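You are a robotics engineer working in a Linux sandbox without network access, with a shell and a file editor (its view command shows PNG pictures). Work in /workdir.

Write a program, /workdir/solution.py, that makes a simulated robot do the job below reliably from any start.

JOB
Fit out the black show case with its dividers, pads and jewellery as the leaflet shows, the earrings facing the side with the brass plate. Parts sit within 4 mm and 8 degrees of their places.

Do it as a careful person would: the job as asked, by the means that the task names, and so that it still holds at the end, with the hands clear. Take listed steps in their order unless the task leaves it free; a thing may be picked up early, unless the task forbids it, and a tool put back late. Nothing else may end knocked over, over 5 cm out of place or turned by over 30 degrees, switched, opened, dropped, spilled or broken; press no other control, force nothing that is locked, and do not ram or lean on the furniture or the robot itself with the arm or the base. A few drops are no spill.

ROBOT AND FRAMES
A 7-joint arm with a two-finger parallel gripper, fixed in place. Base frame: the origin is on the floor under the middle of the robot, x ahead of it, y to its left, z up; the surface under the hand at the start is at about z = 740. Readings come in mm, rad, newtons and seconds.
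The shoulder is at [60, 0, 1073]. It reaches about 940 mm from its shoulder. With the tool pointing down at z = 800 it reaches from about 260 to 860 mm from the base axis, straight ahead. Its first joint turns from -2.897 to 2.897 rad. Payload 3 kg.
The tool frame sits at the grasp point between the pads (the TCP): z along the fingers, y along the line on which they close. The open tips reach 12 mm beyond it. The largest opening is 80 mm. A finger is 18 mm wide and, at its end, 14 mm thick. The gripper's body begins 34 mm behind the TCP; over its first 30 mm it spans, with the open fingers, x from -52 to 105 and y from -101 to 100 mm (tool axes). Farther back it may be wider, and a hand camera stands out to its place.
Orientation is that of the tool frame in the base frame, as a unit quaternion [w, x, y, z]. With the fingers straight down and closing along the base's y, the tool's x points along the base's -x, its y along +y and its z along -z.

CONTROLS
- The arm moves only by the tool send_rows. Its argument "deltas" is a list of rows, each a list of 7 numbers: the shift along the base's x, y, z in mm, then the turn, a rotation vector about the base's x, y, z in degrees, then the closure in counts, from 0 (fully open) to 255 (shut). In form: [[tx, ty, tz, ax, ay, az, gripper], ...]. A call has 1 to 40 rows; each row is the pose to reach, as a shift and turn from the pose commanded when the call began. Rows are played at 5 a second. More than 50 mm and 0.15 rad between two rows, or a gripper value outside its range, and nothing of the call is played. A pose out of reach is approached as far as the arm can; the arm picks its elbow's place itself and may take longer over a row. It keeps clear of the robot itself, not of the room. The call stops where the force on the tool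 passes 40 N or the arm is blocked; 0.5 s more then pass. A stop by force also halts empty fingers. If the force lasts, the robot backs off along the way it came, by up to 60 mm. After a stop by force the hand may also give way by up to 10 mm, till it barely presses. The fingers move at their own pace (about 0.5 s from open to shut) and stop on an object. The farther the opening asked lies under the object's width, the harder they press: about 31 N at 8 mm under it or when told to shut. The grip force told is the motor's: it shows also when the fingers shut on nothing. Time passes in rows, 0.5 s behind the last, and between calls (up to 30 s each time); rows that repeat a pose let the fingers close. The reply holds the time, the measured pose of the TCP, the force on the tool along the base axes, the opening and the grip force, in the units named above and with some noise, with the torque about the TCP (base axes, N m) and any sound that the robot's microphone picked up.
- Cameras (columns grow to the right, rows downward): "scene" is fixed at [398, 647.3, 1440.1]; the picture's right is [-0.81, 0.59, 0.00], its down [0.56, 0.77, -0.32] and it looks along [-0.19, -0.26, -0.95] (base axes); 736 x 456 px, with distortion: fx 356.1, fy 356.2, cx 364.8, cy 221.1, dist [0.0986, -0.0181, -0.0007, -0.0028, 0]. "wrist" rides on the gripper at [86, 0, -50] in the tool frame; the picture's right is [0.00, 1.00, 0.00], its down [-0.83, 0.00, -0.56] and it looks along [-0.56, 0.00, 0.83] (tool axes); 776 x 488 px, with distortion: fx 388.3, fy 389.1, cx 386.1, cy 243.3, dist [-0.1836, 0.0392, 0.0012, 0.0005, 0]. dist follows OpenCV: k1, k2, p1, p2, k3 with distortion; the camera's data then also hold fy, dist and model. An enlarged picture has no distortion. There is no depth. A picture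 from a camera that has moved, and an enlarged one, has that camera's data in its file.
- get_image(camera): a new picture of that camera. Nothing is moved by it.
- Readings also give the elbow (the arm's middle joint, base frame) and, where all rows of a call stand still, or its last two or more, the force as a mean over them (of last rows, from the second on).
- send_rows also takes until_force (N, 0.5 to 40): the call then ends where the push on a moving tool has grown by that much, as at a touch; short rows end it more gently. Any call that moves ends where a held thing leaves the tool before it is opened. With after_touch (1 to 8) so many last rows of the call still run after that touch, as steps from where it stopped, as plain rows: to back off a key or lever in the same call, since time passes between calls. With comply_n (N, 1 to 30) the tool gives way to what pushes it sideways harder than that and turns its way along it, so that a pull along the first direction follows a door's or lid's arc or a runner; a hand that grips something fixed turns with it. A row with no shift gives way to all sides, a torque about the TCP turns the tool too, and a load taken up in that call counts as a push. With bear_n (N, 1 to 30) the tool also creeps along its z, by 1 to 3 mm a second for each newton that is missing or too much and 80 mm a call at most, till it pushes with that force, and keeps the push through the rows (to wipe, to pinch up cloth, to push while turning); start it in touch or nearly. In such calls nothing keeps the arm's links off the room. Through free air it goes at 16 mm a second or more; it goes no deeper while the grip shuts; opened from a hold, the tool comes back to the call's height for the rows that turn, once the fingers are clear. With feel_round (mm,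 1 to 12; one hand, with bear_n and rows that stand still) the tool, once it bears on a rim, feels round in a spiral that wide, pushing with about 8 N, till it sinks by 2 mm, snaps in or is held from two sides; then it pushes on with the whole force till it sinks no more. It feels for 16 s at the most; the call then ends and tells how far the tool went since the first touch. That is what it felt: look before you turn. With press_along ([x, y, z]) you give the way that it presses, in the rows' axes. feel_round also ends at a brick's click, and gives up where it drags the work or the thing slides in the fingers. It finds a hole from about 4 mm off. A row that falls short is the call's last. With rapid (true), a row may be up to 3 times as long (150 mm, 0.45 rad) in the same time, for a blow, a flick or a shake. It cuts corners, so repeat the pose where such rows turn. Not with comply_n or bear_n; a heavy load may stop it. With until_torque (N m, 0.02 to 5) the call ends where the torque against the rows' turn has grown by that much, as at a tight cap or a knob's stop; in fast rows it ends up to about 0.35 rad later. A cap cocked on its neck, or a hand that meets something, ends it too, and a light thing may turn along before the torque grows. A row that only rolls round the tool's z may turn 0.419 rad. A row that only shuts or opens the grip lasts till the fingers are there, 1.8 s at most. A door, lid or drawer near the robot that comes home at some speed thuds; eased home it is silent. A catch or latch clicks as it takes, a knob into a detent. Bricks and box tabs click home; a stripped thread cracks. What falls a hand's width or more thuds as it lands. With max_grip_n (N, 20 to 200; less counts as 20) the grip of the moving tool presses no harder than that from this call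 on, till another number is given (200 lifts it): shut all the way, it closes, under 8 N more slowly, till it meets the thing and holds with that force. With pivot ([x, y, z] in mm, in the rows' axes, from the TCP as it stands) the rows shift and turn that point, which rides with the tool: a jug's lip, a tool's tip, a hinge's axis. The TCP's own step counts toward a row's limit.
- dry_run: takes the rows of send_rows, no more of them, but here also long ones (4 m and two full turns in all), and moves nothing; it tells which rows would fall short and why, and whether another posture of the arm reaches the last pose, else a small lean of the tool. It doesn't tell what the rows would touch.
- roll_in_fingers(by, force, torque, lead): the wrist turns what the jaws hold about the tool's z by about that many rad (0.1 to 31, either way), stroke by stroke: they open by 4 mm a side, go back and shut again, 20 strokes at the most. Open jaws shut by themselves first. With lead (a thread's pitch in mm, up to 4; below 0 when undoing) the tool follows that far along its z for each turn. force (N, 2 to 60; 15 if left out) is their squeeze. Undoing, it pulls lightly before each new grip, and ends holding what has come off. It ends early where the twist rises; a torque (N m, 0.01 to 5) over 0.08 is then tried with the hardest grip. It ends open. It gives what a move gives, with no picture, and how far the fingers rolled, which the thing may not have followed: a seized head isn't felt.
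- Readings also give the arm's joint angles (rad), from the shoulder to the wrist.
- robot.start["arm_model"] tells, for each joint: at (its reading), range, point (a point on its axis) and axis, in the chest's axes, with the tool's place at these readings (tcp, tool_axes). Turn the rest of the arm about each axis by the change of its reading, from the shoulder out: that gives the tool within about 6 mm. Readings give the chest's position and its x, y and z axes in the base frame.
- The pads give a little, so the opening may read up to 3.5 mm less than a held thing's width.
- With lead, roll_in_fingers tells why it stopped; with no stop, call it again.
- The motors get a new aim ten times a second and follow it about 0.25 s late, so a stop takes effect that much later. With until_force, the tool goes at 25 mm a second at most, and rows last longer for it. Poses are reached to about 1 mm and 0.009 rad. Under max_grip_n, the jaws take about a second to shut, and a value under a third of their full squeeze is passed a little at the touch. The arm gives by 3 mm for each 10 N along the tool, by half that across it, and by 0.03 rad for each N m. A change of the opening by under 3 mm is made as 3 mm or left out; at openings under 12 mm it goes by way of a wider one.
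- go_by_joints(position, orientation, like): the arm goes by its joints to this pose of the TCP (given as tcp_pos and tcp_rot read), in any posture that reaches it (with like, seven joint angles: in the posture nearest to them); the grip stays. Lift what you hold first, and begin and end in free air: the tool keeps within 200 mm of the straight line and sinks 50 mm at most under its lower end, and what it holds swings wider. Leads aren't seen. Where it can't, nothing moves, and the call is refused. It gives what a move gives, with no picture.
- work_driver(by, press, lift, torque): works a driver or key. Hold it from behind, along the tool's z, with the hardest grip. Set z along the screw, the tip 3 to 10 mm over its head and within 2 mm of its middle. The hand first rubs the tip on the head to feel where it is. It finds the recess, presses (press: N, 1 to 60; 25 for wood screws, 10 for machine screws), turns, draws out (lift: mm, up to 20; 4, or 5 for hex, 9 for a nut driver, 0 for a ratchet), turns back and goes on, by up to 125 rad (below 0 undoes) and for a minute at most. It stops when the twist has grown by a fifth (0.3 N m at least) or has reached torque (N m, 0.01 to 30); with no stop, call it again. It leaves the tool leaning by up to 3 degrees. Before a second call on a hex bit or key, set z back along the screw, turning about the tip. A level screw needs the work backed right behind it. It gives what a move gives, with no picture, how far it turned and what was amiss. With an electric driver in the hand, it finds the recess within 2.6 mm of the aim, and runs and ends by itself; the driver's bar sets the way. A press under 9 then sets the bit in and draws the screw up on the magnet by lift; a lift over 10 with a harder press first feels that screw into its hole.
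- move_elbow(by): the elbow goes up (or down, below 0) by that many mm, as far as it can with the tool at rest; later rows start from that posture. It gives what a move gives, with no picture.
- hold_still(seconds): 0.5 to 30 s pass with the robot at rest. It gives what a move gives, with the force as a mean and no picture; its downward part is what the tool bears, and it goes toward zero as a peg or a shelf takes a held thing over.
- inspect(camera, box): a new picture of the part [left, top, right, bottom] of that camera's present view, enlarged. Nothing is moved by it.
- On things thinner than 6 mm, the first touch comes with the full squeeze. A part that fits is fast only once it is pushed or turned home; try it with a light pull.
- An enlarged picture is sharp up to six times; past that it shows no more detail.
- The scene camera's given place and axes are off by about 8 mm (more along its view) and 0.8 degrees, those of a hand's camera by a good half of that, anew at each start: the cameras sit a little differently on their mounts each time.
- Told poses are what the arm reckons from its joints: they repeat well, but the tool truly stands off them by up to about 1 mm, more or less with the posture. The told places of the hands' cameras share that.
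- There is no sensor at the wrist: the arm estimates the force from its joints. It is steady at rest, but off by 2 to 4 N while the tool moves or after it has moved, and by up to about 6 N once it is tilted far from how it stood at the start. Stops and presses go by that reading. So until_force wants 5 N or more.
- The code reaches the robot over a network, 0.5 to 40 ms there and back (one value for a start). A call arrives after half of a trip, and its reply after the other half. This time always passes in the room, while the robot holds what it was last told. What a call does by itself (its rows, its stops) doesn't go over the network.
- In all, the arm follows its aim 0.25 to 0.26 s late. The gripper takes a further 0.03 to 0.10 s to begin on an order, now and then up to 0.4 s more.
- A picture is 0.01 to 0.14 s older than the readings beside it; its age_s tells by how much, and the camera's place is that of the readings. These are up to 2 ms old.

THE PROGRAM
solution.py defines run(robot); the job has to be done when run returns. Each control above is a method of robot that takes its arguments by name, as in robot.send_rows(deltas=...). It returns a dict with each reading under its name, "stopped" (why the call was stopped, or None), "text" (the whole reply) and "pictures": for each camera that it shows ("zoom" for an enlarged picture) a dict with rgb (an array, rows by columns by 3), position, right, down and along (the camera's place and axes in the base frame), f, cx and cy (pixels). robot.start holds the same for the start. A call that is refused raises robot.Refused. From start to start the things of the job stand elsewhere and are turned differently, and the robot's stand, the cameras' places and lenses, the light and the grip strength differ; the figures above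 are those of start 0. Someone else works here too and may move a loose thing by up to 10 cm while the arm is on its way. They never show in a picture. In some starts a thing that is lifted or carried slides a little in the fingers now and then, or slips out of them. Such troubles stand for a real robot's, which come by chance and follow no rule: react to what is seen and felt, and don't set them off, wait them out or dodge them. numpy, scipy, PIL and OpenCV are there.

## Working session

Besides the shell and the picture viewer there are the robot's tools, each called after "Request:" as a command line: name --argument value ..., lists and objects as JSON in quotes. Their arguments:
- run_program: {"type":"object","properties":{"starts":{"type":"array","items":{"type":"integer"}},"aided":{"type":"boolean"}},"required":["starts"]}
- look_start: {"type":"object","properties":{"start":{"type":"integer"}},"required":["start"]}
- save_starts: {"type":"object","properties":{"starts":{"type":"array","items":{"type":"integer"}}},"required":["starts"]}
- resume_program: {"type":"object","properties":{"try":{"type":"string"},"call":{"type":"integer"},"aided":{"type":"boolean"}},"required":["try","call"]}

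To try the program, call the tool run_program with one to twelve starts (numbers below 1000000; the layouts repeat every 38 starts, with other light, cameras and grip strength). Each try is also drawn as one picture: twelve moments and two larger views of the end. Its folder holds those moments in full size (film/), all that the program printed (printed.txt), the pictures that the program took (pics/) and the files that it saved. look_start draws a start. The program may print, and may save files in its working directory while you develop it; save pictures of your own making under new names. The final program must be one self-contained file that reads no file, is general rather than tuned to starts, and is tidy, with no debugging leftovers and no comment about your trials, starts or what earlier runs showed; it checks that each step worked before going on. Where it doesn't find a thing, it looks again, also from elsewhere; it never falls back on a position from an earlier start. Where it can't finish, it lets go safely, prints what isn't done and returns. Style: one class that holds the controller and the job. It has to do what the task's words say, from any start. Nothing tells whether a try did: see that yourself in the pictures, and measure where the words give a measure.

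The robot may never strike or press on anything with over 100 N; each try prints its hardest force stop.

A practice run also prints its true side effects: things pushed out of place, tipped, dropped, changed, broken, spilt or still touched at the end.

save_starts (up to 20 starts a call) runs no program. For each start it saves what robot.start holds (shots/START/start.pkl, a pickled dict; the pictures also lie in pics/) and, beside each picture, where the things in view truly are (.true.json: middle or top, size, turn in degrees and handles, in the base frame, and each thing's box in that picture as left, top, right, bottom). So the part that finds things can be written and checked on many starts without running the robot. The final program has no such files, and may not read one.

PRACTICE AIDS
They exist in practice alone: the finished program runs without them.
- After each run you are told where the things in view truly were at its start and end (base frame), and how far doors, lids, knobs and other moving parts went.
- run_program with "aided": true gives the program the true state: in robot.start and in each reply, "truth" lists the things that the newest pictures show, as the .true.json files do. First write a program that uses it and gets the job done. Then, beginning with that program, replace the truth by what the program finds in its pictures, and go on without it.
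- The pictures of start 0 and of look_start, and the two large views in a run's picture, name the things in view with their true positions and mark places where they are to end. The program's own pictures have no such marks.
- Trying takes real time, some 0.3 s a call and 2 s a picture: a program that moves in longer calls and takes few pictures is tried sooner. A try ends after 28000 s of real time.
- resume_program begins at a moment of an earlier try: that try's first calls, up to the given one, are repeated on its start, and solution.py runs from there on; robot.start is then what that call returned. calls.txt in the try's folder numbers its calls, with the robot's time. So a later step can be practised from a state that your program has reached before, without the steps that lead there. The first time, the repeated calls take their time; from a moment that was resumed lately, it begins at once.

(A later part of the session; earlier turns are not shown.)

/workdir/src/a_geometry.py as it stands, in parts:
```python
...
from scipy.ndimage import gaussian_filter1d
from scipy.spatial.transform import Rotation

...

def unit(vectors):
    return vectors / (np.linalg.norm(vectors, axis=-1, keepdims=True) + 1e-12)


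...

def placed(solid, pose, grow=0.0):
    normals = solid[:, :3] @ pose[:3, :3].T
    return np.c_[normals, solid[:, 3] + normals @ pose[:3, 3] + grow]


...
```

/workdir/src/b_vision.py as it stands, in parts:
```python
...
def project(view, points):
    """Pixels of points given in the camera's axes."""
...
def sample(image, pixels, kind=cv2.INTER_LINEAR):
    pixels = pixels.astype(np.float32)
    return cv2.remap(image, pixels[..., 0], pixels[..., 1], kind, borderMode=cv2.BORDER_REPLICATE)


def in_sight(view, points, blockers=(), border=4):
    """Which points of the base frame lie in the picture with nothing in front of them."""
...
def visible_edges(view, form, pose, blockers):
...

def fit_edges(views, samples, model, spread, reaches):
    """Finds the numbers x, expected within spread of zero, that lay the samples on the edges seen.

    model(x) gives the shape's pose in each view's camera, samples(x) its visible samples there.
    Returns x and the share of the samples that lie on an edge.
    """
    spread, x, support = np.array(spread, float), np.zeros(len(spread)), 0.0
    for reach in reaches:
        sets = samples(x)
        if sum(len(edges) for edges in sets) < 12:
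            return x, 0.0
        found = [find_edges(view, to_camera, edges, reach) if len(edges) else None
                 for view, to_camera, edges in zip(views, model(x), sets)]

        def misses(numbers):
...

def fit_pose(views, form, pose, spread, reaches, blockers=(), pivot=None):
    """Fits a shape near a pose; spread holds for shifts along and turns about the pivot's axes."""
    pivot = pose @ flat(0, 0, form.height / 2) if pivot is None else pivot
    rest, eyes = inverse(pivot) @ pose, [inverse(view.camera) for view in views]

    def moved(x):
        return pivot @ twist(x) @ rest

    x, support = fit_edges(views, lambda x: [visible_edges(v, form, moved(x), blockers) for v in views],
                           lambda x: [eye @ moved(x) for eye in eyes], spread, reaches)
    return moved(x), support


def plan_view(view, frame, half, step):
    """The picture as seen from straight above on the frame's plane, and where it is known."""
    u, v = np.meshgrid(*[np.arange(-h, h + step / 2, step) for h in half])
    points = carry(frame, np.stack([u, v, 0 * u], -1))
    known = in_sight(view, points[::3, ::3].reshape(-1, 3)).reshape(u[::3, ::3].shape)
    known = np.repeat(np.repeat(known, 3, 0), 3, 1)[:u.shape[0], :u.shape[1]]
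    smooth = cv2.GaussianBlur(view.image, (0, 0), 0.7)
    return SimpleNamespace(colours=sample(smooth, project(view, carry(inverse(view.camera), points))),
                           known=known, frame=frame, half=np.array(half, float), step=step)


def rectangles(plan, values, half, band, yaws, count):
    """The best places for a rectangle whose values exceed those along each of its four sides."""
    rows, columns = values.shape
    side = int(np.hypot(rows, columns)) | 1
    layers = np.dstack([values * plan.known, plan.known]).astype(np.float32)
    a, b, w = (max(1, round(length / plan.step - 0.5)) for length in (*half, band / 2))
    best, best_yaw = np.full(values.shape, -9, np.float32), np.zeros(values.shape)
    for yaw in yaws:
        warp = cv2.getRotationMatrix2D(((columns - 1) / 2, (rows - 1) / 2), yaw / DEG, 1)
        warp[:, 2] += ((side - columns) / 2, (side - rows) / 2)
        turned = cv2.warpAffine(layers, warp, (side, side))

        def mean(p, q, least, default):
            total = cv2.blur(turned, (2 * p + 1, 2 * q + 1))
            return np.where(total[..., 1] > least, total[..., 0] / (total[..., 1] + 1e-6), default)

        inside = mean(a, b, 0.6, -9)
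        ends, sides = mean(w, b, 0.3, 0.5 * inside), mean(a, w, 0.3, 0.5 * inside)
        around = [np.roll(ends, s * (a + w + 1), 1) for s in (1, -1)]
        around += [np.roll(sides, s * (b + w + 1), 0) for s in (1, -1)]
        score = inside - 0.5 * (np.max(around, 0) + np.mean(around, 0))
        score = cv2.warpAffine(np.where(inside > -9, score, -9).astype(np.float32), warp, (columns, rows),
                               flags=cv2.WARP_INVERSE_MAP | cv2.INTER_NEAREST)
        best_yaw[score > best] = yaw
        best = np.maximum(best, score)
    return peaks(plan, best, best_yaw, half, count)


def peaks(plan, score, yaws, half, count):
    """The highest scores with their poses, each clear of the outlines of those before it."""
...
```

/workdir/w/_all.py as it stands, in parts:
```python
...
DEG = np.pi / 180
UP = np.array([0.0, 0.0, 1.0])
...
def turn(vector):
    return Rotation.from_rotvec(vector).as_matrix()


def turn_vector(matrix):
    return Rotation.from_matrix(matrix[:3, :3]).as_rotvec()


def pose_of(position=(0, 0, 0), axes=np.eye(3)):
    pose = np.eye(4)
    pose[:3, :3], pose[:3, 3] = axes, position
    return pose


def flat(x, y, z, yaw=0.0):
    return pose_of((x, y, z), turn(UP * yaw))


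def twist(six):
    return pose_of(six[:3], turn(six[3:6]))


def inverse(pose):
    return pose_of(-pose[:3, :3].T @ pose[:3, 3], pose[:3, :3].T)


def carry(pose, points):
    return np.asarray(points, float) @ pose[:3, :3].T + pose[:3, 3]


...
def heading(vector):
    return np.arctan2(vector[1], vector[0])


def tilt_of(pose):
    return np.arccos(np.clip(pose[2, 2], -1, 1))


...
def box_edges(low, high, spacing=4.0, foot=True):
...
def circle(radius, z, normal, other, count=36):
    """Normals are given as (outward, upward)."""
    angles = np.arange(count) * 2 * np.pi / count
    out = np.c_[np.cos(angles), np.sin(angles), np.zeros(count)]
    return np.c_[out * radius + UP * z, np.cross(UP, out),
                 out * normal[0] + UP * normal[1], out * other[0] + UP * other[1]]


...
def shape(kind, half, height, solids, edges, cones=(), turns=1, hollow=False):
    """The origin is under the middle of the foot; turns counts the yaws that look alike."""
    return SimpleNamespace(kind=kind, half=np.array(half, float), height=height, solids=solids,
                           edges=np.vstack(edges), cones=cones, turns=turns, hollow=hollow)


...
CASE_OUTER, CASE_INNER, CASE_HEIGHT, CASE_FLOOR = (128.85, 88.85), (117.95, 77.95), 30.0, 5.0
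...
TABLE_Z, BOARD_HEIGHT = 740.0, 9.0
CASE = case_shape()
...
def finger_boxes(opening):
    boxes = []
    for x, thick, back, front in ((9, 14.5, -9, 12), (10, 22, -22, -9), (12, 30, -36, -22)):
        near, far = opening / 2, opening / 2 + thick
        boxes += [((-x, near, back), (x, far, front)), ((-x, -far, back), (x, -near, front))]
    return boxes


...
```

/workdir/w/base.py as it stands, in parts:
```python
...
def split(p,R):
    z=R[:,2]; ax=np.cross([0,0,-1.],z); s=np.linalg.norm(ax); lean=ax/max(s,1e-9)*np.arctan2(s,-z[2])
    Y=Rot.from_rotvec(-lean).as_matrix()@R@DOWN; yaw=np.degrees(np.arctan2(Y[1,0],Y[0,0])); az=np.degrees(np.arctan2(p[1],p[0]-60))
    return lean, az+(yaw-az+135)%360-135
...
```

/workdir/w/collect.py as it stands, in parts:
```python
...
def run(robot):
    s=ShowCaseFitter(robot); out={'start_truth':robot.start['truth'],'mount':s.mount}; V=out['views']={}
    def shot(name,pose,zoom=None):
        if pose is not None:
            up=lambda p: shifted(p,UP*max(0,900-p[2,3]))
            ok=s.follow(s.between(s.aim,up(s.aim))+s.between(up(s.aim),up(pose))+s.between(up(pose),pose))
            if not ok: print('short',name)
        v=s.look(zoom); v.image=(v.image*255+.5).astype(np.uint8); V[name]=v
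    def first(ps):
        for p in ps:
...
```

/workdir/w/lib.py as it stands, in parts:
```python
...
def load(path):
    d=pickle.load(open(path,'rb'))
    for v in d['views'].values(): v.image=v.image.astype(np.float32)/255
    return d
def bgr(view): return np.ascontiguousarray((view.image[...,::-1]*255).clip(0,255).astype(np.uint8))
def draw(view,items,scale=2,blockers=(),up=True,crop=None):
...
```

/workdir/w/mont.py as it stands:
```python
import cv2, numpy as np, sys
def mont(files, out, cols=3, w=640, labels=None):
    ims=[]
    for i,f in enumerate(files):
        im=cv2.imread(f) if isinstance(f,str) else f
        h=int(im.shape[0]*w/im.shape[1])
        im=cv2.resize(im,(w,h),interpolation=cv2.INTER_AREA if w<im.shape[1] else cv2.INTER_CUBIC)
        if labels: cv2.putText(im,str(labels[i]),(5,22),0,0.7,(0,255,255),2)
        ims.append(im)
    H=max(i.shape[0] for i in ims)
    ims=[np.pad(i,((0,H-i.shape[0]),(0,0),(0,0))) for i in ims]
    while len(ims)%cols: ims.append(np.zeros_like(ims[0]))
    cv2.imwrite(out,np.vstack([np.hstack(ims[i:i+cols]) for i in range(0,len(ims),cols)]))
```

View /workdir/w/m.png

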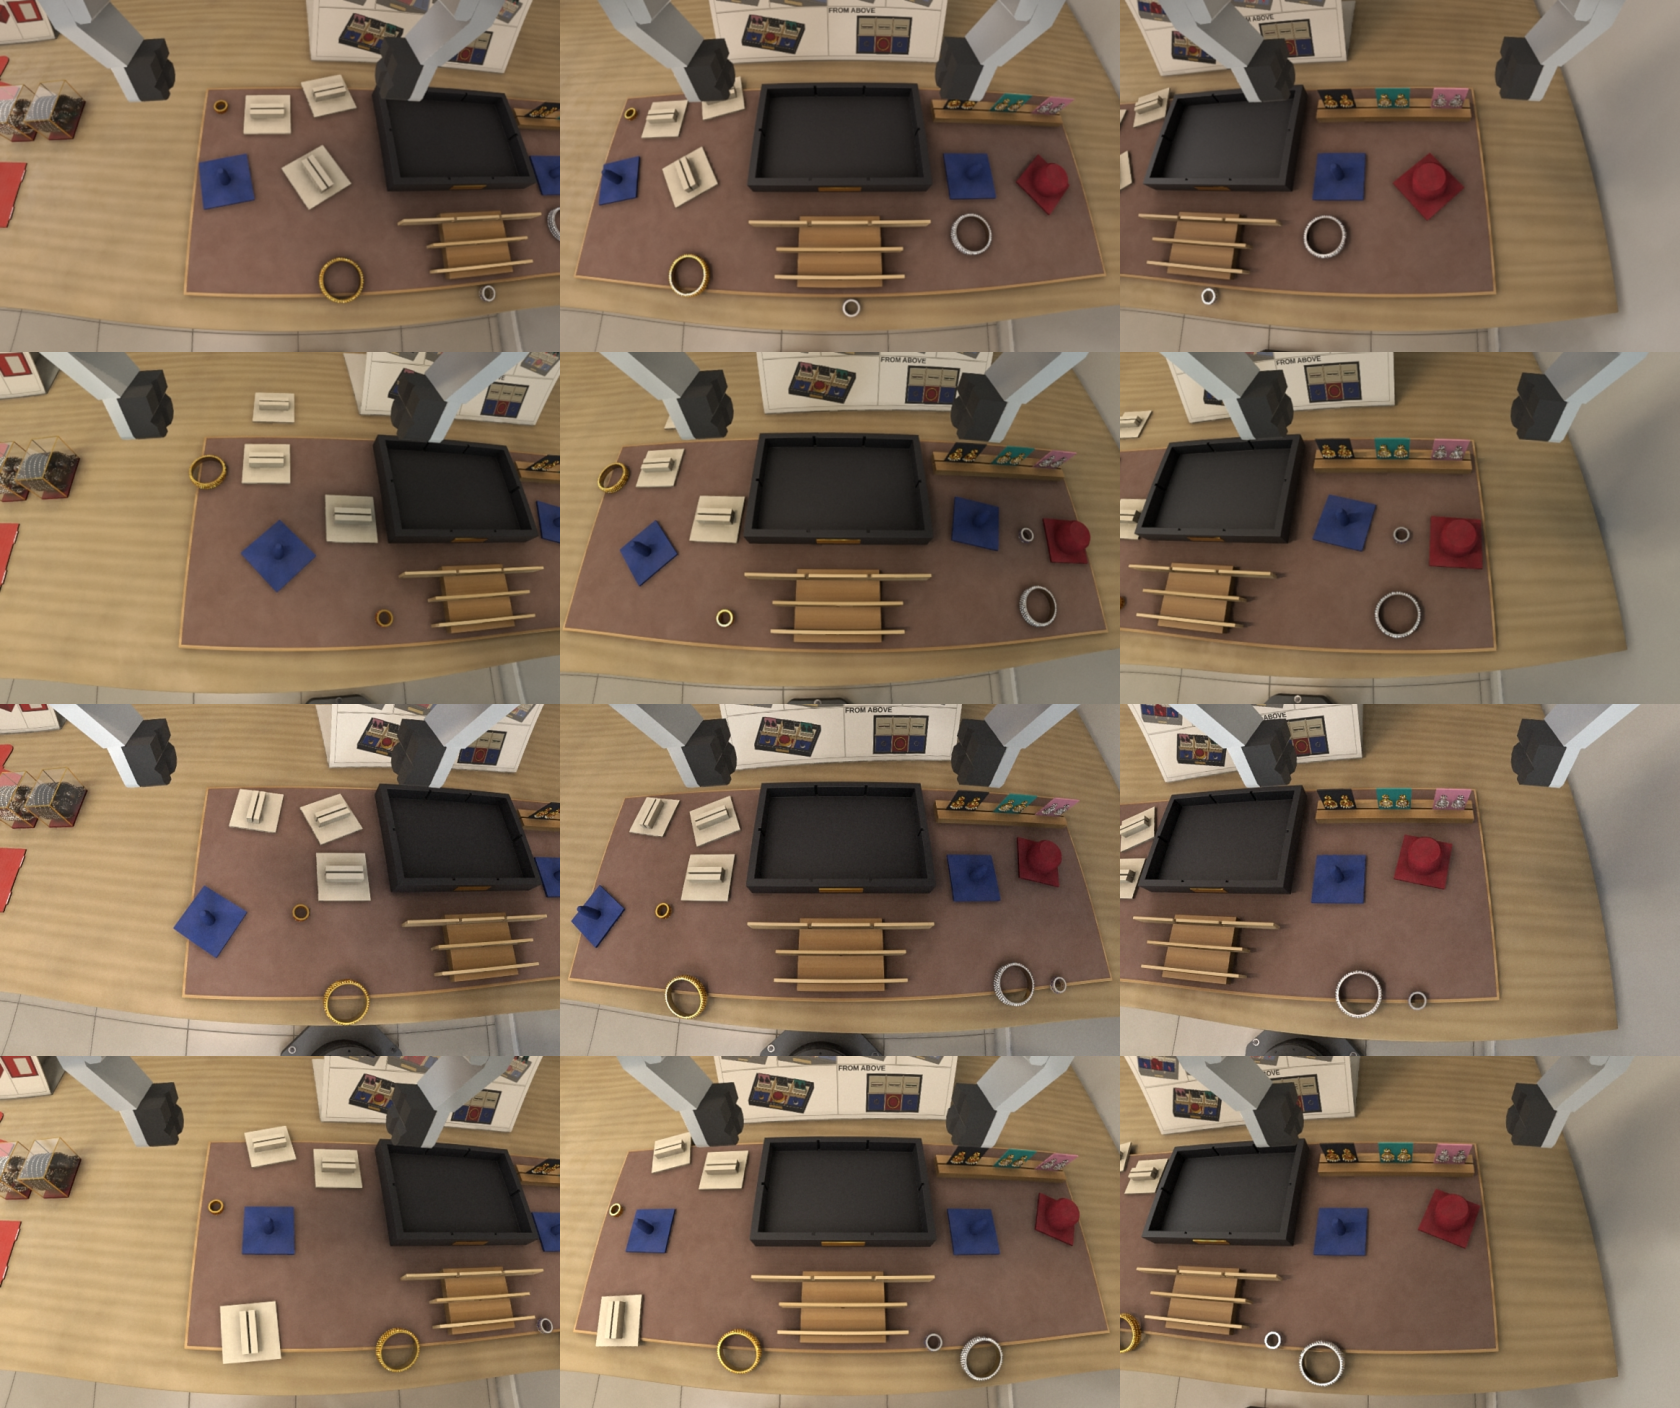

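```bash
cd /workdir; python - <<'EOF'
s=open('src/b_vision.py').read()
i=s.index('def plan_view')
s=s[:i]+'''def plan_view(view, frame, half, step):
    """The picture laid out on the frame's plane: colours, and edges as vectors of twice their angle."""
    u, v = np.meshgrid(*[np.arange(-h, h + step / 2, step) for h in half])
    points = carry(frame, np.stack([u, v, 0 * u], -1))
    known = in_sight(view, points[::3, ::3].reshape(-1, 3)).reshape(u[::3, ::3].shape)
    known = np.repeat(np.repeat(known, 3, 0), 3, 1)[:u.shape[0], :u.shape[1]]
    smooth = cv2.GaussianBlur(view.image, (0, 0), 0.4 + 0.25 * step)
    colours = sample(smooth, project(view, carry(inverse(view.camera), points)))
    dx, dy = (cv2.Sobel(np.log(colours + 0.06), -1, *order) / 8 for order in ((1, 0), (0, 1)))
    field = np.dstack([(dx * dx - dy * dy).sum(2), 2 * (dx * dy).sum(2)])
    field *= (known / ((dx * dx + dy * dy).sum(2) + 0.1 ** 2))[..., None]
    return SimpleNamespace(colours=colours, field=field, known=known.astype(np.float32),
                           frame=frame, half=np.array(half, float), step=step)


def search(plan, outline, yaws, count, favour=0.0):
    """The best places of a flat outline on a plan, as (score, pose); favour adds to the scores."""
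    reach = int(np.hypot(*outline[:, :2].T).max() / plan.step) + 2
    best, best_yaw = np.full(plan.known.shape, -9, np.float32), np.zeros(plan.known.shape)
    for yaw in yaws:
        cells = np.round(carry(flat(0, 0, 0, yaw), outline[:, :3]) / plan.step).astype(int) + reach
        angles = 2 * (heading(outline[:, 3:6].T) + yaw)
        kernels = np.zeros((3, 2 * reach + 1, 2 * reach + 1), np.float32)
        for kernel, weights in zip(kernels, (-np.cos(angles), -np.sin(angles), 1)):
            np.add.at(kernel, (cells[:, 1], cells[:, 0]), weights / len(outline))
        cosine, sine, seen = (cv2.filter2D(layer, -1, kernel, borderType=cv2.BORDER_CONSTANT) for layer, kernel
                              in zip((plan.field[..., 0], plan.field[..., 1], plan.known), kernels))
        score = (cosine + sine) / np.maximum(seen, 0.8) + favour
        best_yaw[score > best] = yaw
        best = np.maximum(best, score)
    found, size = [], (2 * np.abs(outline[:, :2]).max(0) + 10) / plan.step
    for _ in range(count):
        row, column = np.unravel_index(best.argmax(), best.shape)
        x, y = np.array([column, row]) * plan.step - plan.half
        found.append((float(best[row, column]), plan.frame @ flat(x, y, 0, best_yaw[row, column])))
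        taken = cv2.boxPoints(((float(column), float(row)), tuple(size), best_yaw[row, column] / DEG))
        cv2.fillConvexPoly(best, taken.astype(np.int32), -9)
    return found


def outline_at(form, z):
    return form.edges[(np.abs(form.edges[:, 2] - z) < 0.1) & (np.abs(form.edges[:, 5]) < 0.1)]


def find_case(view):
    """The pose of the case in a picture and how well its edges fit there."""
    eye, along = view.camera[:3, 3], view.camera[:3, 2]
    z = TABLE_Z + BOARD_HEIGHT + CASE_HEIGHT
    plan = plan_view(view, pose_of(eye + along * (z - eye[2]) / along[2]), (520, 520), 4.0)
    fits = [fit_pose([view], CASE, pose @ flat(0, 0, -CASE_HEIGHT), (10, 10, 8, 0.02, 0.02, 0.05), (8, 4, 2))
            for _, pose in search(plan, outline_at(CASE, CASE_HEIGHT), np.arange(0, 180, 3) * DEG, 3)]
    return max(fits, key=lambda fit: fit[1])


def calibrate(views, mount, case):
    """Fits the camera's place on the hand together with the level pose of the case."""
    def poses(x):
        return mount @ twist(x[:6]), case @ flat(*x[6:])

    def samples(x):
        camera, pose = poses(x)
        return [visible_edges(SimpleNamespace(**{**vars(view), "camera": view.tool @ camera}), CASE, pose, ())
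                for view in views]

    def model(x):
        camera, pose = poses(x)
        return [inverse(view.tool @ camera) @ pose for view in views]

    x, support = fit_edges(views, samples, model, (4, 4, 4, 0.008, 0.008, 0.008, 10, 10, 6, 0.03),
                           (16, 12, 8, 5, 3, 2, 2))
    return *poses(x), support
'''
open('src/b_vision.py','w').write(s)
EOF
cat > w/t1.py <<'EOF'
import sys,time,glob; sys.path.insert(0,'/workdir/w')
from lib import *
for p in sorted(glob.glob('runs/01[01]_*/data.pkl')):
    d=load(p); V=d['views']; c=[t for t in d['start_truth'] if 'case' in t['name']][0]
    t=time.time(); pose,sup=find_case(V['sweep']); t1=time.time()-t
    case=flat(*pose[:3,3],heading(pose[:3,0]))
    vs=[V[k] for k in ('cal0','cal1','cal2','cal3','survey2')]
    t=time.time(); m,cs,s2=calibrate(vs,d['mount'],case); t2=time.time()-t
    dm=inverse(d['mount'])@m
    print(p[9:17],'%.2f'%sup,pose[:3,3]-c['centre']+[0,0,15],'%.1fs'%t1,'| %.2f'%s2,cs[:3,3]-c['centre']+[0,0,15],((heading(cs[:3,0])/DEG-c['yaw']+90)%180-90).round(2),dm[:3,3],turn_vector(dm)*1e3,'%.1fs'%t2)
    pickle.dump((m,cs),open(p.replace('data','cal'),'wb'))
EOF
python w/t1.py
```

```text
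start13/ 0.95 [-1.17 10.09 -7.66] 0.6s | 0.62 [-0.94  7.38 -0.94] 0.46 [ 0.59  6.22 -7.27] [ -5.63 -10.39 -15.89] 0.2s
start17/ 0.89 [7.59 0.82 6.9 ] 0.6s | 0.58 [ 7.93 -1.99  5.26] -0.65 [-3.5   2.21  0.82] [6.84 2.89 3.03] 0.2s
start38/ 0.92 [-0.36  1.49 -4.8 ] 0.6s | 0.83 [-0.24 -0.14 -0.85] 0.03 [-3.59  1.73 -3.74] [0.73 3.82 1.18] 0.2s
start41/ 0.92 [-1.68 -2.16 -3.05] 0.6s | 0.82 [-0.58  0.02 -0.95] -0.35 [-1.06  1.35  0.17] [-3.81  3.37 -2.69] 0.2s
start42/ 0.85 [ 3.54 -4.67  2.22] 0.6s | 0.51 [-0.53 -4.3  14.89] 0.02 [  1.55   7.16 -10.14] [-2.51  3.08  3.48] 0.2s
start44/ 0.94 [-6.6   0.94  2.34] 0.6s | 0.89 [-0.47  0.06 -0.78] -0.21 [ 0.91 -1.53  6.02] [ -6.48 -11.23  -4.  ] 0.2s
start49/ 0.96 [-2.39 -0.15 -9.15] 0.6s | 0.86 [ 0.03  0.56 -0.86] 0.41 [ 1.96  1.46 -5.26] [-7.2  -2.08 -5.79] 0.2s
start54/ 0.95 [-1.98 -5.97  6.13] 0.6s | 0.57 [ 0.32 -7.98 -0.15] 0.42 [-0.61 -2.61  3.58] [  1.88  -1.66 -13.32] 0.2s
start60/ 0.96 [-10.09  -7.5    1.2 ] 0.6s | 0.40 [ -7.84 -10.78  -4.37] -0.22 [-3.6   3.09  0.33] [20.97 11.16  5.44] 0.2s
start62/ 0.87 [-0.5  -1.18  5.53] 0.6s | 0.89 [ 0.51  0.3  -0.91] -0.21 [ 0.35 -1.64  6.65] [0.94 2.95 1.07] 0.2s
start64/ 0.96 [-1.71 -0.98  6.67] 0.6s | 0.88 [-1.03 -0.03 -1.58] -0.33 [-1.37 -4.15  8.59] [-2.77  2.72 -6.16] 0.2s
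start70/ 0.90 [-4.71 -1.14  4.16] 0.6s | 0.86 [-0.54 -0.8  -0.79] -0.22 [ 2.44 -0.55 -0.65] [-0.4   0.28  0.36] 0.2s
```

```bash
cd /workdir; python - <<'EOF'
s=open('src/b_vision.py').read()
i=s.index('def find_case')
s=s[:i]+'''def find_case(view):
    """The pose of the case in a picture and how well its edges fit there."""
    eye, along = view.camera[:3, 3], view.camera[:3, 2]
    z = TABLE_Z + BOARD_HEIGHT + CASE_HEIGHT
    distance = (z - eye[2]) / along[2]
    plan = plan_view(view, pose_of(eye + along * distance), (1.1 * distance,) * 2, distance / 120)
    places = search(plan, outline_at(CASE, CASE_HEIGHT), np.arange(0, 180, 3) * DEG, 3)
    fits = [fit_pose([view], CASE, pose @ flat(0, 0, rise - CASE_HEIGHT), (10, 10, 8, 0.02, 0.02, 0.05), (8, 5, 3, 2))
            for (_, pose), rise in product(places, (0, -8, 8))]
    return max(fits, key=lambda fit: fit[1])


def calibrate(views, sightings, mount):
    """Fits the camera's place on the hand and the level pose of the case that the views show."""
    spread = np.array([4, 4, 4, 0.008, 0.008, 0.008, 15, 15, 8, 0.05])
    case = levelled(sightings[0])
    rim = CASE.edges[::12, :3]
    marks = [project(view, carry(inverse(view.camera) @ alike(CASE, pose, case), rim))
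             for view, pose in zip(views, sightings)]

    def model(x):
        return [inverse(view.tool @ mount @ twist(x[:6])) @ case @ flat(*x[6:]) for view in views]

    def misses(x):
        return np.r_[x / spread, np.ravel([project(view, carry(to_camera, rim)) - mark
                                           for view, to_camera, mark in zip(views, model(x), marks)]) / 3]

    x = least_squares(misses, np.zeros(10), x_scale=spread, loss="soft_l1").x
    mount, case = mount @ twist(x[:6]), case @ flat(*x[6:])
    for view in views:
        view.camera = view.tool @ mount
    edges = [visible_edges(view, CASE, case, ()) for view in views]
    x, support = fit_edges(views, lambda _: edges, model, spread, (4, 3, 2))
    return mount @ twist(x[:6]), case @ flat(*x[6:]), support
'''
open('src/b_vision.py','w').write(s)
s=open('src/a_geometry.py').read()
s=s.replace('''from scipy.spatial''','''from scipy.optimize import least_squares
from scipy.spatial''')
s=s.replace('''def unit(vectors)''','''def levelled(pose):
    return flat(*pose[:3, 3], heading(pose[:3, 0]))


def unit(vectors)''')
s=s.replace('''def placed(solid''','''def alike(form, pose, other):
    """The pose that shows the shape as this one does and is turned most like the other."""
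    yaw = heading((inverse(pose) @ other)[:3, 0])
    pitch = 2 * np.pi / (form.turns or 3600)
    return pose @ flat(0, 0, 0, round(yaw / pitch) * pitch)


def placed(solid''')
open('src/a_geometry.py','w').write(s)
EOF
cat > w/t1.py <<'EOF'
import sys,time,glob; sys.path.insert(0,'/workdir/w')
from lib import *
for p in sorted(glob.glob('runs/01[01]_*/data.pkl')):
    d=load(p); V=d['views']; c=[t for t in d['start_truth'] if 'case' in t['name']][0]
    vs=[V[k] for k in ('cal0','cal1','cal2','cal3','survey2')]
    f=[find_case(v) for v in vs]
    t=time.time(); m,cs,s2=calibrate(vs,[a for a,b in f],d['mount']); t2=time.time()-t
    dm=inverse(d['mount'])@m
    print(p[9:17],np.array([b for a,b in f]),'| %.2f'%s2,cs[:3,3]-c['centre']+[0,0,15],((heading(cs[:3,0])/DEG-c['yaw']+90)%180-90).round(2),dm[:3,3],turn_vector(dm)*1e3,'%.1fs'%t2)
    pickle.dump((m,cs),open(p.replace('data','cal'),'wb'))
EOF
python w/t1.py
```

```text
start13/ [0.69 0.74 0.45 0.52 0.69] | 0.44 [1.15 4.08 5.89] -0.07 [-0.87 11.17 -3.53] [-3.66 -7.87 -6.19] 0.1s
start17/ [0.7  0.93 0.88 0.81 0.89] | 0.60 [-0.35  0.16 21.44] 0.37 [  1.81   3.24 -16.77] [  8.31   5.16 -14.64] 0.1s
start38/ [0.94 0.93 0.71 0.53 0.91] | 0.56 [ 3.99 -0.15  0.59] 0.07 [-6.6   4.71 -3.26] [-0.23  4.08  0.7 ] 0.1s
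start41/ [0.86 0.91 0.79 0.73 0.93] | 0.82 [-0.58  0.02 -0.95] -0.35 [-1.07  1.34  0.18] [-3.83  3.38 -2.71] 0.1s
start42/ [0.94 0.87 0.83 0.76 0.9 ] | 0.84 [-0.46  0.84 -0.22] 0.02 [ 5.53 -0.76  3.07] [-2.02  2.09  2.99] 0.1s
start44/ [0.96 0.95 0.91 0.83 0.9 ] | 0.89 [-0.47  0.06 -0.79] -0.21 [ 0.92 -1.55  6.04] [ -6.5  -11.28  -4.05] 0.1s
start49/ [0.66 0.88 0.86 0.52 0.69] | 0.46 [ 0.57  0.42 -6.49] 0.29 [ 2.87 -0.96  4.34] [-11.38  -1.69  -4.28] 0.1s
start54/ [0.94 0.92 0.92 0.79 0.95] | 0.88 [ 0.13 -0.46  0.18] -0.03 [3.86 1.55 5.81] [-0.58  1.37 -4.35] 0.1s
start60/ [0.95 0.93 0.88 0.77 0.93] | 0.87 [-0.58 -0.34 -1.84] 0.14 [ 0.96  6.94 10.36] [-1.87 11.03  1.66] 0.1s
start62/ [0.97 0.94 0.87 0.45 0.93] | 0.90 [ 0.51  0.3  -0.89] -0.21 [ 0.36 -1.62  6.64] [0.98 2.94 1.07] 0.1s
start64/ [0.63 0.76 0.6  0.5  0.94] | 0.39 [ 0.59  3.62 -2.81] -0.82 [ 0.06 -1.74 -1.11] [ 4.96 -3.52  0.57] 0.1s
start70/ [0.95 0.91 0.84 0.8  0.92] | 0.86 [-0.54 -0.79 -0.8 ] -0.22 [ 2.45 -0.57 -0.64] [-0.42  0.27  0.36] 0.1s
```

```bash
cd /workdir; cat > w/t2.py <<'EOF'
import sys,time,glob; sys.path.insert(0,'/workdir/w')
from lib import *
ims=[]
for s,k in ((49,'cal0'),(62,'cal3'),(64,'cal2'),(60,'cal3')):
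    d=load(f'runs/011_start{s}/data.pkl'); v=d['views'][k]
    pose,sup=find_case(v); print(sup,pose[:3,3],tilt_of(pose)/DEG)
    im=draw(v,[(CASE,pose)],1,up=False)
    for lo,hi in finger_boxes(80):
        e=box_edges(lo,hi,1.0); px=project(v,carry(inverse(v.camera)@v.tool,e[:,:3]))
        for p in px: cv2.circle(im,(int(p[0]),int(p[1])),0,(0,0,255),-1)
    ims.append(im[::-1,::-1].copy())
mont(ims,'w/m.png',2,776)
EOF
python w/t2.py
```

```text
0.6574032767138074 [ 713.65 -157.65  750.29] 0.5754597240838515
0.4505026725083642 [561.64 -57.98 743.61] 2.312930215744807
0.5984561954895788 [489.87 394.58 744.41] 1.1546750498758
0.7698515551471279 [436.44 365.47 755.32] 0.4905973495350096
```

View /workdir/w/m.png

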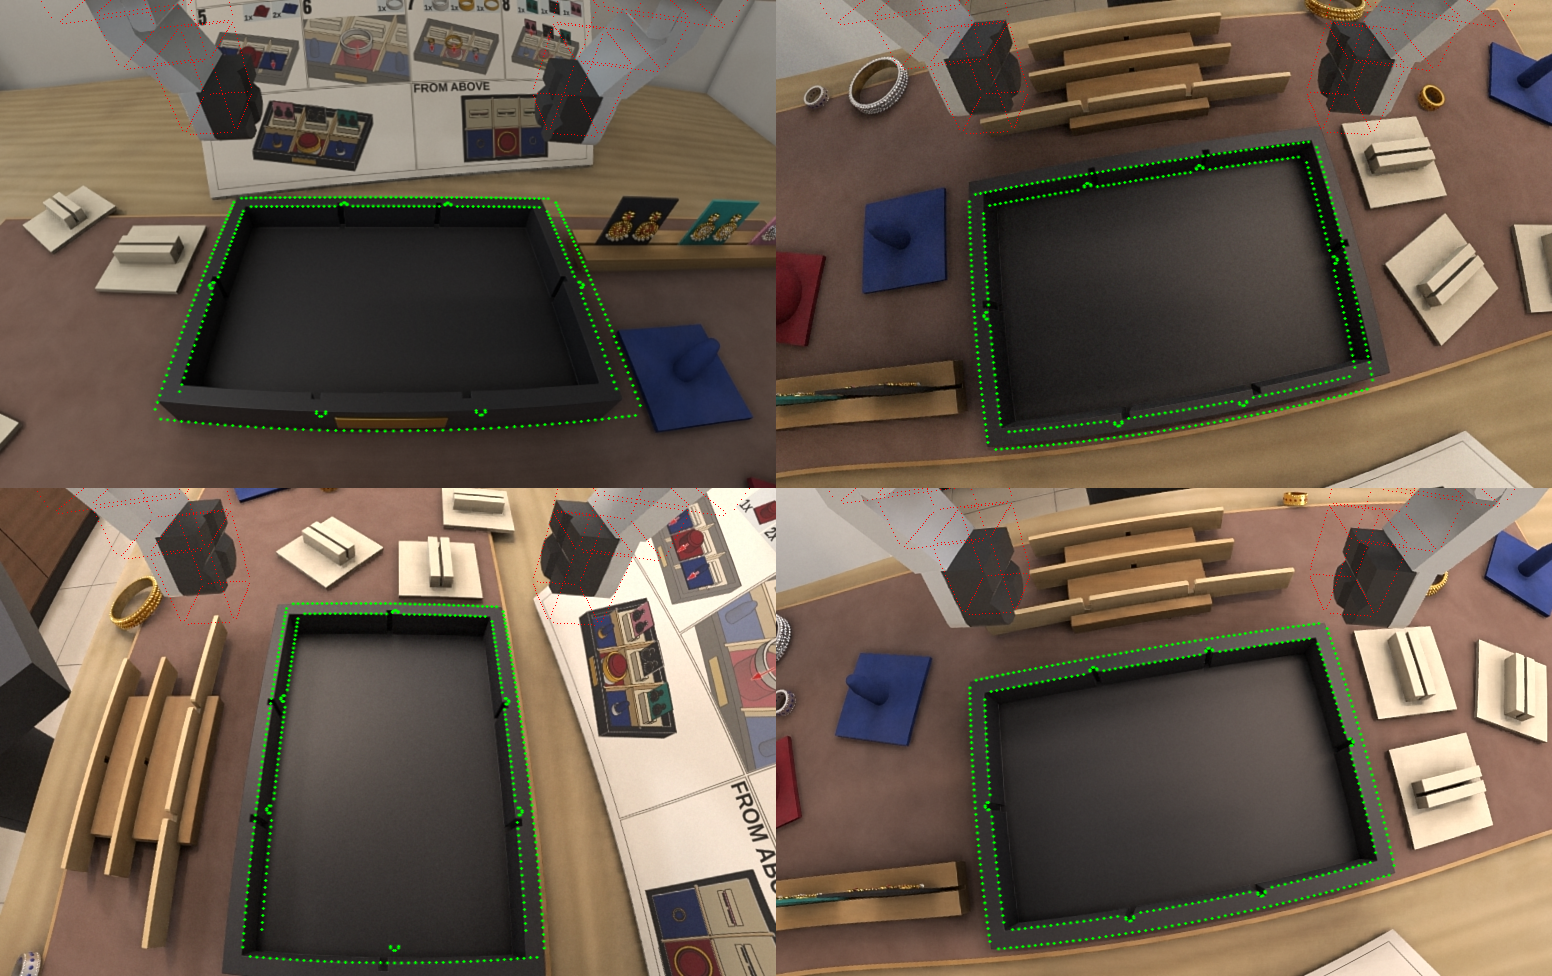

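```bash
cd /workdir; python - <<'EOF'
s=open('src/b_vision.py').read()
s=s.replace('''def plan_view(''','''def best_fit(views, form, starts, spread, reaches, blockers=(), pivot=None, tries=12):
    """The best of many fits: from the starts, then from poses scattered round the best so far."""
    scatter = np.random.default_rng(0).uniform(-1.3, 1.3, (3 * tries, 6)) * spread
    best = max((fit_pose(views, form, start, spread, reaches, blockers, pivot) for start in starts),
               key=lambda fit: fit[1])
    left = tries
    for nudge in scatter:
        about = best[0] @ flat(0, 0, form.height / 2) if pivot is None else pivot
        start = about @ twist(nudge) @ inverse(about) @ best[0]
        fit = fit_pose(views, form, best[0], spread, reaches, blockers, pivot, start)
        left -= 1
        if fit[1] > best[1] + 0.02:
            best, left = fit, tries
        if left == 0:
            break
    return best


def plan_view(''')
s=s.replace('''        about = best[0] @ flat(0, 0, form.height / 2) if pivot is None else pivot
        start = about @ twist(nudge) @ inverse(about) @ best[0]
        fit = fit_pose(views, form, best[0], spread, reaches, blockers, pivot, start)
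''','''        fit = fit_pose(views, form, best[0], spread, reaches, blockers, pivot, nudge)
''')
s=s.replace("def fit_edges(views, samples, model, spread, reaches):","def fit_edges(views, samples, model, spread, reaches, start=0.0):")
s=s.replace("np.array(spread, float), np.zeros(len(spread)), 0.0","np.array(spread, float), np.zeros(len(spread)) + start, 0.0")
s=s.replace("def fit_pose(views, form, pose, spread, reaches, blockers=(), pivot=None):","def fit_pose(views, form, pose, spread, reaches, blockers=(), pivot=None, start=0.0):")
s=s.replace("for eye in eyes], spread, reaches)","for eye in eyes], spread, reaches, start)")
s=s.replace('''    fits = [fit_pose([view], CASE, pose @ flat(0, 0, rise - CASE_HEIGHT), (10, 10, 8, 0.02, 0.02, 0.05), (8, 5, 3, 2))
            for (_, pose), rise in product(places, (0, -8, 8))]
    return max(fits, key=lambda fit: fit[1])
''','''    return best_fit([view], CASE, [pose @ flat(0, 0, -CASE_HEIGHT) for _, pose in places],
                    (10, 10, 10, 0.02, 0.02, 0.03), (8, 5, 3, 2), tries=40)
''')
open('src/b_vision.py','w').write(s)
EOF
time python w/t1.py
```

```text
start13/ [0.69 0.74 0.53 0.52 0.87] | 0.29 [  3.62  11.49 -26.59] -3.07 [  7.78 -19.83  24.74] [-61.05 -27.43  40.54] 0.1s
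start17/ [0.78 0.93 0.88 0.81 0.89] | 0.17 [  -3.15   28.81 -410.45] 52.18 [ -75.36 -133.83  384.61] [ -61.95  224.78 -868.36] 0.2s
start38/ [0.94 0.93 0.71 0.52 0.91] | 0.55 [ 1.88 -0.13 -0.14] 0.03 [-5.22  3.28 -3.59] [0.42 4.25 1.38] 0.1s
start41/ [0.86 0.91 0.79 0.73 0.93] | 0.82 [-0.58  0.02 -0.95] -0.35 [-1.07  1.35  0.18] [-3.83  3.38 -2.71] 0.1s
start42/ [0.94 0.87 0.83 0.76 0.9 ] | 0.84 [-0.46  0.84 -0.22] 0.02 [ 5.53 -0.76  3.07] [-2.02  2.09  2.99] 0.1s
start44/ [0.96 0.95 0.91 0.83 0.9 ] | 0.89 [-0.47  0.06 -0.79] -0.21 [ 0.92 -1.55  6.04] [ -6.5  -11.28  -4.05] 0.1s
start49/ [0.71 0.88 0.86 0.8  0.93] | 0.86 [ 0.03  0.55 -0.88] 0.42 [ 1.99  1.44 -5.24] [-7.23 -2.15 -5.98] 0.1s
start54/ [0.94 0.92 0.92 0.79 0.95] | 0.88 [ 0.13 -0.46  0.18] -0.03 [3.86 1.55 5.81] [-0.58  1.37 -4.35] 0.1s
start60/ [0.95 0.93 0.88 0.77 0.93] | 0.87 [-0.58 -0.34 -1.84] 0.14 [ 0.96  6.94 10.36] [-1.87 11.03  1.66] 0.1s
start62/ [0.97 0.94 0.68 0.69 0.93] | 0.88 [ 0.51  0.31 -1.05] -0.22 [ 0.32 -1.78  6.76] [0.75 3.07 1.16] 0.1s
start64/ [0.95 0.96 0.65 0.68 0.94] | 0.36 [ -3.74   2.94 -16.34] -0.28 [  0.7  -13.53  15.36] [-5.57  2.52 -7.49] 0.1s
start70/ [0.95 0.91 0.84 0.8  0.92] | 0.86 [-0.54 -0.79 -0.79] -0.22 [ 2.44 -0.56 -0.64] [-0.42  0.29  0.37] 0.1s
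real	1m32.283s
user	1m31.874s
sys	0m0.253s
```

```bash
cd /workdir; python - <<'EOF'
s=open('src/b_vision.py').read()
i=s.index('def best_fit'); j=s.index('def plan_view')
s=s[:i]+'''def edge_field(colours):
    """The edges of a picture as vectors of twice their angle, up to one long."""
    dx, dy = (cv2.Sobel(np.log(colours + 0.06), -1, *order) / 8 for order in ((1, 0), (0, 1)))
    field = np.dstack([(dx * dx - dy * dy).sum(2), 2 * (dx * dy).sum(2)])
    return -field / ((dx * dx + dy * dy).sum(2) + 0.07 ** 2)[..., None]


def best_fit(views, form, starts, spread, reaches, blockers=(), pivot=None, draws=2000):
    """Rates many poses scattered round the starts, fits the most likely ones and keeps the best."""
    nudges = np.random.default_rng(0).uniform(-1.4, 1.4, (draws, 6)) * spread
    turns, fits = Rotation.from_rotvec(nudges[:, 3:]).as_matrix(), []
    fields = [cv2.GaussianBlur(edge_field(cv2.GaussianBlur(view.image, (0, 0), 0.8)), (0, 0), reaches[0] / 4)
              for view in views]
    for start in starts:
        about, rating = start @ flat(0, 0, form.height / 2) if pivot is None else pivot, np.zeros(draws)
        for view, field in zip(views, fields):
            edges = visible_edges(view, form, start, blockers)
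            edges = edges[::len(edges) // 150 + 1]
            if len(edges):
                ends = carry(inverse(about) @ start, np.vstack([edges[:, :3], edges[:, :3] + edges[:, 3:6]]))
                ends = ends @ turns.transpose(0, 2, 1) + nudges[:, None, :3]
                pixels, ahead = np.split(project(view, carry(inverse(view.camera) @ about, ends)), 2, 1)
                (u, v), found = unit(ahead - pixels).transpose(2, 0, 1), sample(field, pixels)
                rating += (found[..., 0] * (u * u - v * v) + found[..., 1] * 2 * u * v).sum(1)
        fits += [fit_pose(views, form, start, spread, reaches, blockers, pivot, nudge)
                 for nudge in (0.0, *nudges[np.argsort(-rating)[:5]])]
    return max(fits, key=lambda fit: fit[1])


'''+s[j:]
s=s.replace('''    dx, dy = (cv2.Sobel(np.log(colours + 0.06), -1, *order) / 8 for order in ((1, 0), (0, 1)))
    field = np.dstack([(dx * dx - dy * dy).sum(2), 2 * (dx * dy).sum(2)])
    field *= (known / ((dx * dx + dy * dy).sum(2) + 0.1 ** 2))[..., None]
    return SimpleNamespace(colours=colours, field=field, known=known.astype(np.float32),
                           frame=frame, half=np.array(half, float), step=step)''','''    return SimpleNamespace(colours=colours, field=edge_field(colours) * known[..., None], frame=frame,
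                           known=known.astype(np.float32), half=np.array(half, float), step=step)''')
s=s.replace("(-np.cos(angles), -np.sin(angles), 1)","(np.cos(angles), np.sin(angles), 1)")
s=s.replace('"""The picture laid out on the frame\'s plane: colours, and edges as vectors of twice their angle."""','"""The picture laid out on the frame\'s plane, with its edges and where it is known."""')
s=s.replace("(10, 10, 10, 0.02, 0.02, 0.03), (8, 5, 3, 2), tries=40)","(10, 10, 9, 0.01, 0.01, 0.025), (6, 4, 3, 2), draws=4000)")
s=s.replace("np.arange(0, 180, 3) * DEG, 3)","np.arange(0, 180, 3) * DEG, 2)")
open('src/b_vision.py','w').write(s)
EOF
time python w/t1.py
```

```text
start13/ [0.95 0.92 0.72 0.79 0.87] | 0.85 [-0.92 -0.28 -1.16] -0.05 [-5.86  2.75 -9.49] [-1.38 -8.13 -6.87] 0.1s
start17/ [0.94 0.93 0.88 0.81 0.89] | 0.89 [-0.   -0.42 -0.08] -0.22 [ 2.   -5.64  3.16] [ 5.44  3.44 -4.35] 0.1s
start38/ [0.94 0.93 0.71 0.72 0.91] | 0.83 [-0.24 -0.14 -0.84] 0.03 [-3.6   1.75 -3.75] [0.75 3.86 1.21] 0.1s
start41/ [0.86 0.91 0.79 0.73 0.93] | 0.82 [-0.58  0.02 -0.95] -0.35 [-1.07  1.34  0.18] [-3.83  3.38 -2.71] 0.1s
start42/ [0.94 0.87 0.83 0.76 0.9 ] | 0.84 [-0.46  0.84 -0.22] 0.02 [ 5.53 -0.76  3.07] [-2.02  2.09  2.99] 0.1s
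start44/ [0.96 0.95 0.91 0.83 0.9 ] | 0.89 [-0.47  0.06 -0.79] -0.21 [ 0.92 -1.55  6.04] [ -6.5  -11.28  -4.04] 0.1s
start49/ [0.95 0.88 0.86 0.8  0.93] | 0.86 [ 0.03  0.56 -0.85] 0.41 [ 1.97  1.47 -5.27] [-7.2  -2.1  -5.84] 0.1s
start54/ [0.94 0.92 0.92 0.79 0.95] | 0.88 [ 0.13 -0.46  0.18] -0.03 [3.86 1.55 5.81] [-0.58  1.37 -4.35] 0.1s
start60/ [0.95 0.93 0.88 0.77 0.93] | 0.87 [-0.58 -0.34 -1.84] 0.14 [ 0.96  6.94 10.36] [-1.87 11.03  1.66] 0.1s
start62/ [0.97 0.94 0.87 0.82 0.93] | 0.89 [ 0.51  0.3  -0.92] -0.21 [ 0.35 -1.65  6.67] [0.93 2.95 1.08] 0.1s
start64/ [0.95 0.96 0.65 0.82 0.94] | 0.88 [-1.03 -0.01 -1.71] -0.34 [-1.39 -4.27  8.67] [-2.91  2.8  -6.05] 0.1s
start70/ [0.95 0.91 0.84 0.8  0.92] | 0.86 [-0.54 -0.79 -0.8 ] -0.22 [ 2.45 -0.57 -0.64] [-0.42  0.27  0.36] 0.1s
real	1m2.767s
user	1m0.971s
sys	0m1.518s
```

```bash
cd /workdir; sed -i 's/spread = np.array(\[4, 4, 4, 0.008/spread = np.array([6, 6, 6, 0.008/' src/b_vision.py; cat >> w/lib.py <<'EOF'
def loadc(s):
    import glob
    p=sorted(glob.glob(f'/workdir/runs/01[01]_start{s}/data.pkl'))[-1]
    d=load(p); m,cs=pickle.load(open(p.replace('data','cal'),'rb'))
    for v in d['views'].values(): v.camera=v.tool@m
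    if np.cos(heading(cs[:3,1])-heading(cs[:3,3]))<0: cs=cs@flat(0,0,0,np.pi)
    d['cal']=m; d['case']=cs
    return d
SETS=(13,17,38,41,42,44,49,54,60,62,64,70)
EOF
cat > w/t2.py <<'EOF'
import sys,time,glob; sys.path.insert(0,'/workdir/w')
from lib import *
d=loadc(70); v=d['views']['survey1']
im=cv2.resize(bgr(v),None,fx=3,fy=3,interpolation=cv2.INTER_CUBIC)
for lo,hi in finger_boxes(80):
    e=box_edges(lo,hi,.5); px=project(v,carry(inverse(v.camera)@v.tool,e[:,:3]))*3+1
    for p in px: cv2.circle(im,(int(p[0]),int(p[1])),0,(0,0,255),-1)
a=im[::-1,::-1][:520,1500:2328].copy()
v=d['views']['survey2']
p=plan_view(v,d['case'],(480,300),1.0)
b=(p.colours[::-1,:,::-1]*255).astype(np.uint8).copy()
mont([a,b],'w/m.png',2,828)
EOF
python w/t2.py
```

```text
(no output)
```

View /workdir/w/m.png

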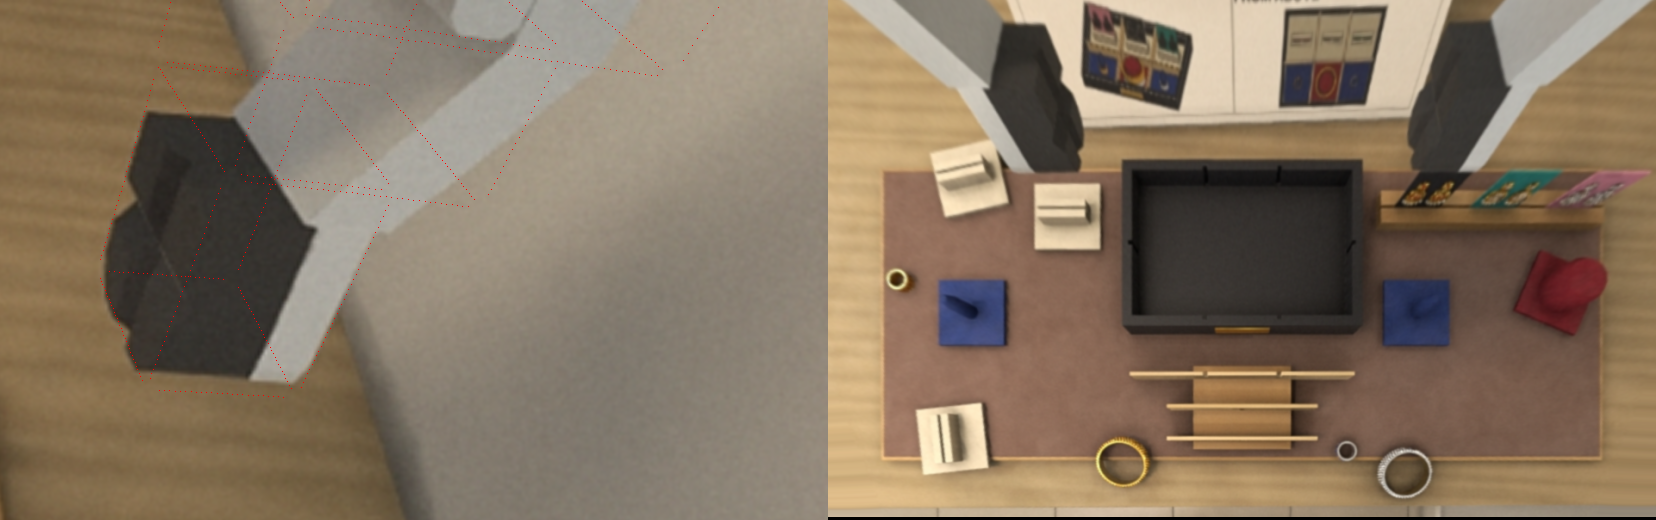

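```bash
cd /workdir; cat > w/t3.py <<'EOF'
import sys,time,glob; sys.path.insert(0,'/workdir/w')
from lib import *
def rect(hx,hy,sp=8):
    e=box_edges((-hx,-hy,-1),(hx,hy,0),sp); e=e[(e[:,2]==0)&(np.abs(e[:,5])<.1)]; e[:,9:]=UP; e[:,6:9]=UP; return e
def fitrect(views,pose,hx,hy,spread,reaches,blk=()):
    E=rect(hx,hy)
    def M(x): return pose@twist(x[:6])@np.diag([1+x[6]/hx,1+x[7]/hy,1,1])
    def samples(x): return [E[in_sight(v,carry(M(x),E[:,:3]),blk)] for v in views]
    x,s=fit_edges(views,samples,lambda x:[inverse(v.camera)@M(x) for v in views],spread,reaches)
    return pose@twist(x[:6]),hx+x[6],hy+x[7],s
ims=[]
for s in SETS:
    d=loadc(s); V=d['views']; C=d['case']
    if s==17: C=flat(450,428,749,-47*DEG)@flat(0,140,0)
    vs=[V[k] for k in ('survey0','survey1','survey2')]
    p,hx,hy,su=fitrect(vs,C@flat(0,-66,0),412,163,(8,8,.3,.001,.001,.01,8,8),(10,6,3,2),[placed(so,d['case']) for so in CASE.solids])
    B=levelled(p)
    L=B@pose_of((-9,226+66,124),turn([50*DEG,0,0]))
    q,lx,ly,sl=fitrect([V['leaflet'],V['sweep'],V['survey2'],V['cal0']],L,190,170,(15,15,15,.03,.005,.03,15,15),(25,16,10,6,3,2))
    r=inverse(B)@q
    print(s,(inverse(C)@p)[:3,3],'%.1f %.1f %.2f yaw %.2f'%(hx,hy,su,heading((inverse(C)@p)[:3,0])/DEG),'| leaf',r[:3,3],turn_vector(r)/DEG,'%.1f %.1f %.2f'%(lx,ly,sl))
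    pl=plan_view(V['leaflet'],L,(240,220),1.0); ims.append((pl.colours[::-1,:,::-1]*255).astype(np.uint8).copy())
mont(ims,'w/m.png',4,400,SETS)
EOF
python w/t3.py
```

```text
13 [ -0.01 -64.92   0.21] 415.3 165.7 0.78 yaw -0.04 | leaf [ -8.01 242.01 145.25] [59.2   0.32  0.06] 179.8 154.1 0.61
17 [ -0.59 -64.98  -0.3 ] 415.8 165.8 0.97 yaw 0.49 | leaf [ -7.01 277.51 130.32] [50.05 -0.43  1.83] 188.3 166.4 0.26
38 [  0.25 -64.7   -0.36] 415.9 165.9 0.91 yaw -0.01 | leaf [-16.41 242.45 146.81] [59.38  0.09  0.05] 177.1 155.3 0.54
41 [  0.31 -64.81  -0.16] 415.6 165.8 0.86 yaw 0.03 | leaf [-24.45 267.88 131.85] [48.39 -0.13  1.22] 200.0 157.6 0.33
42 [  0.5  -64.84   0.07] 415.5 165.6 0.82 yaw 0.03 | leaf [ -7.2  262.85 138.74] [51.16 -0.01 -0.01] 170.3 159.9 0.34
44 [ -0.11 -64.62  -0.39] 416.0 166.0 0.93 yaw 0.04 | leaf [-28.15 270.84 137.46] [48.57 -0.15  1.22] 188.5 163.5 0.32
49 [  0.03 -64.9   -0.08] 415.8 165.9 0.85 yaw -0.03 | leaf [ -0.71 275.96 130.86] [49.46 -1.64  2.65] 182.4 163.3 0.34
54 [  0.29 -64.85  -0.1 ] 415.9 165.9 0.88 yaw 0.07 | leaf [-13.55 269.46 135.72] [48.77 -0.37  0.02] 185.4 162.3 0.42
60 [  0.22 -64.89   0.06] 415.5 165.8 0.93 yaw -0.02 | leaf [  9.85 274.31 135.1 ] [47.83 -0.02  0.1 ] 166.2 165.3 0.32
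62 [ -0.17 -64.71  -0.36] 416.0 165.9 0.88 yaw -0.03 | leaf [  1.42 255.16 141.84] [53.75  0.08  0.13] 182.0 157.3 0.48
64 [  0.31 -64.81  -0.22] 415.8 165.9 0.87 yaw 0.05 | leaf [ -8.14 258.65 139.82] [52.19 -0.64  0.81] 163.7 156.2 0.31
70 [  0.08 -64.83  -0.12] 415.8 165.9 0.88 yaw -0.00 | leaf [-11.13 263.63 137.22] [50.52 -0.57  0.09] 187.5 159.6 0.43
```

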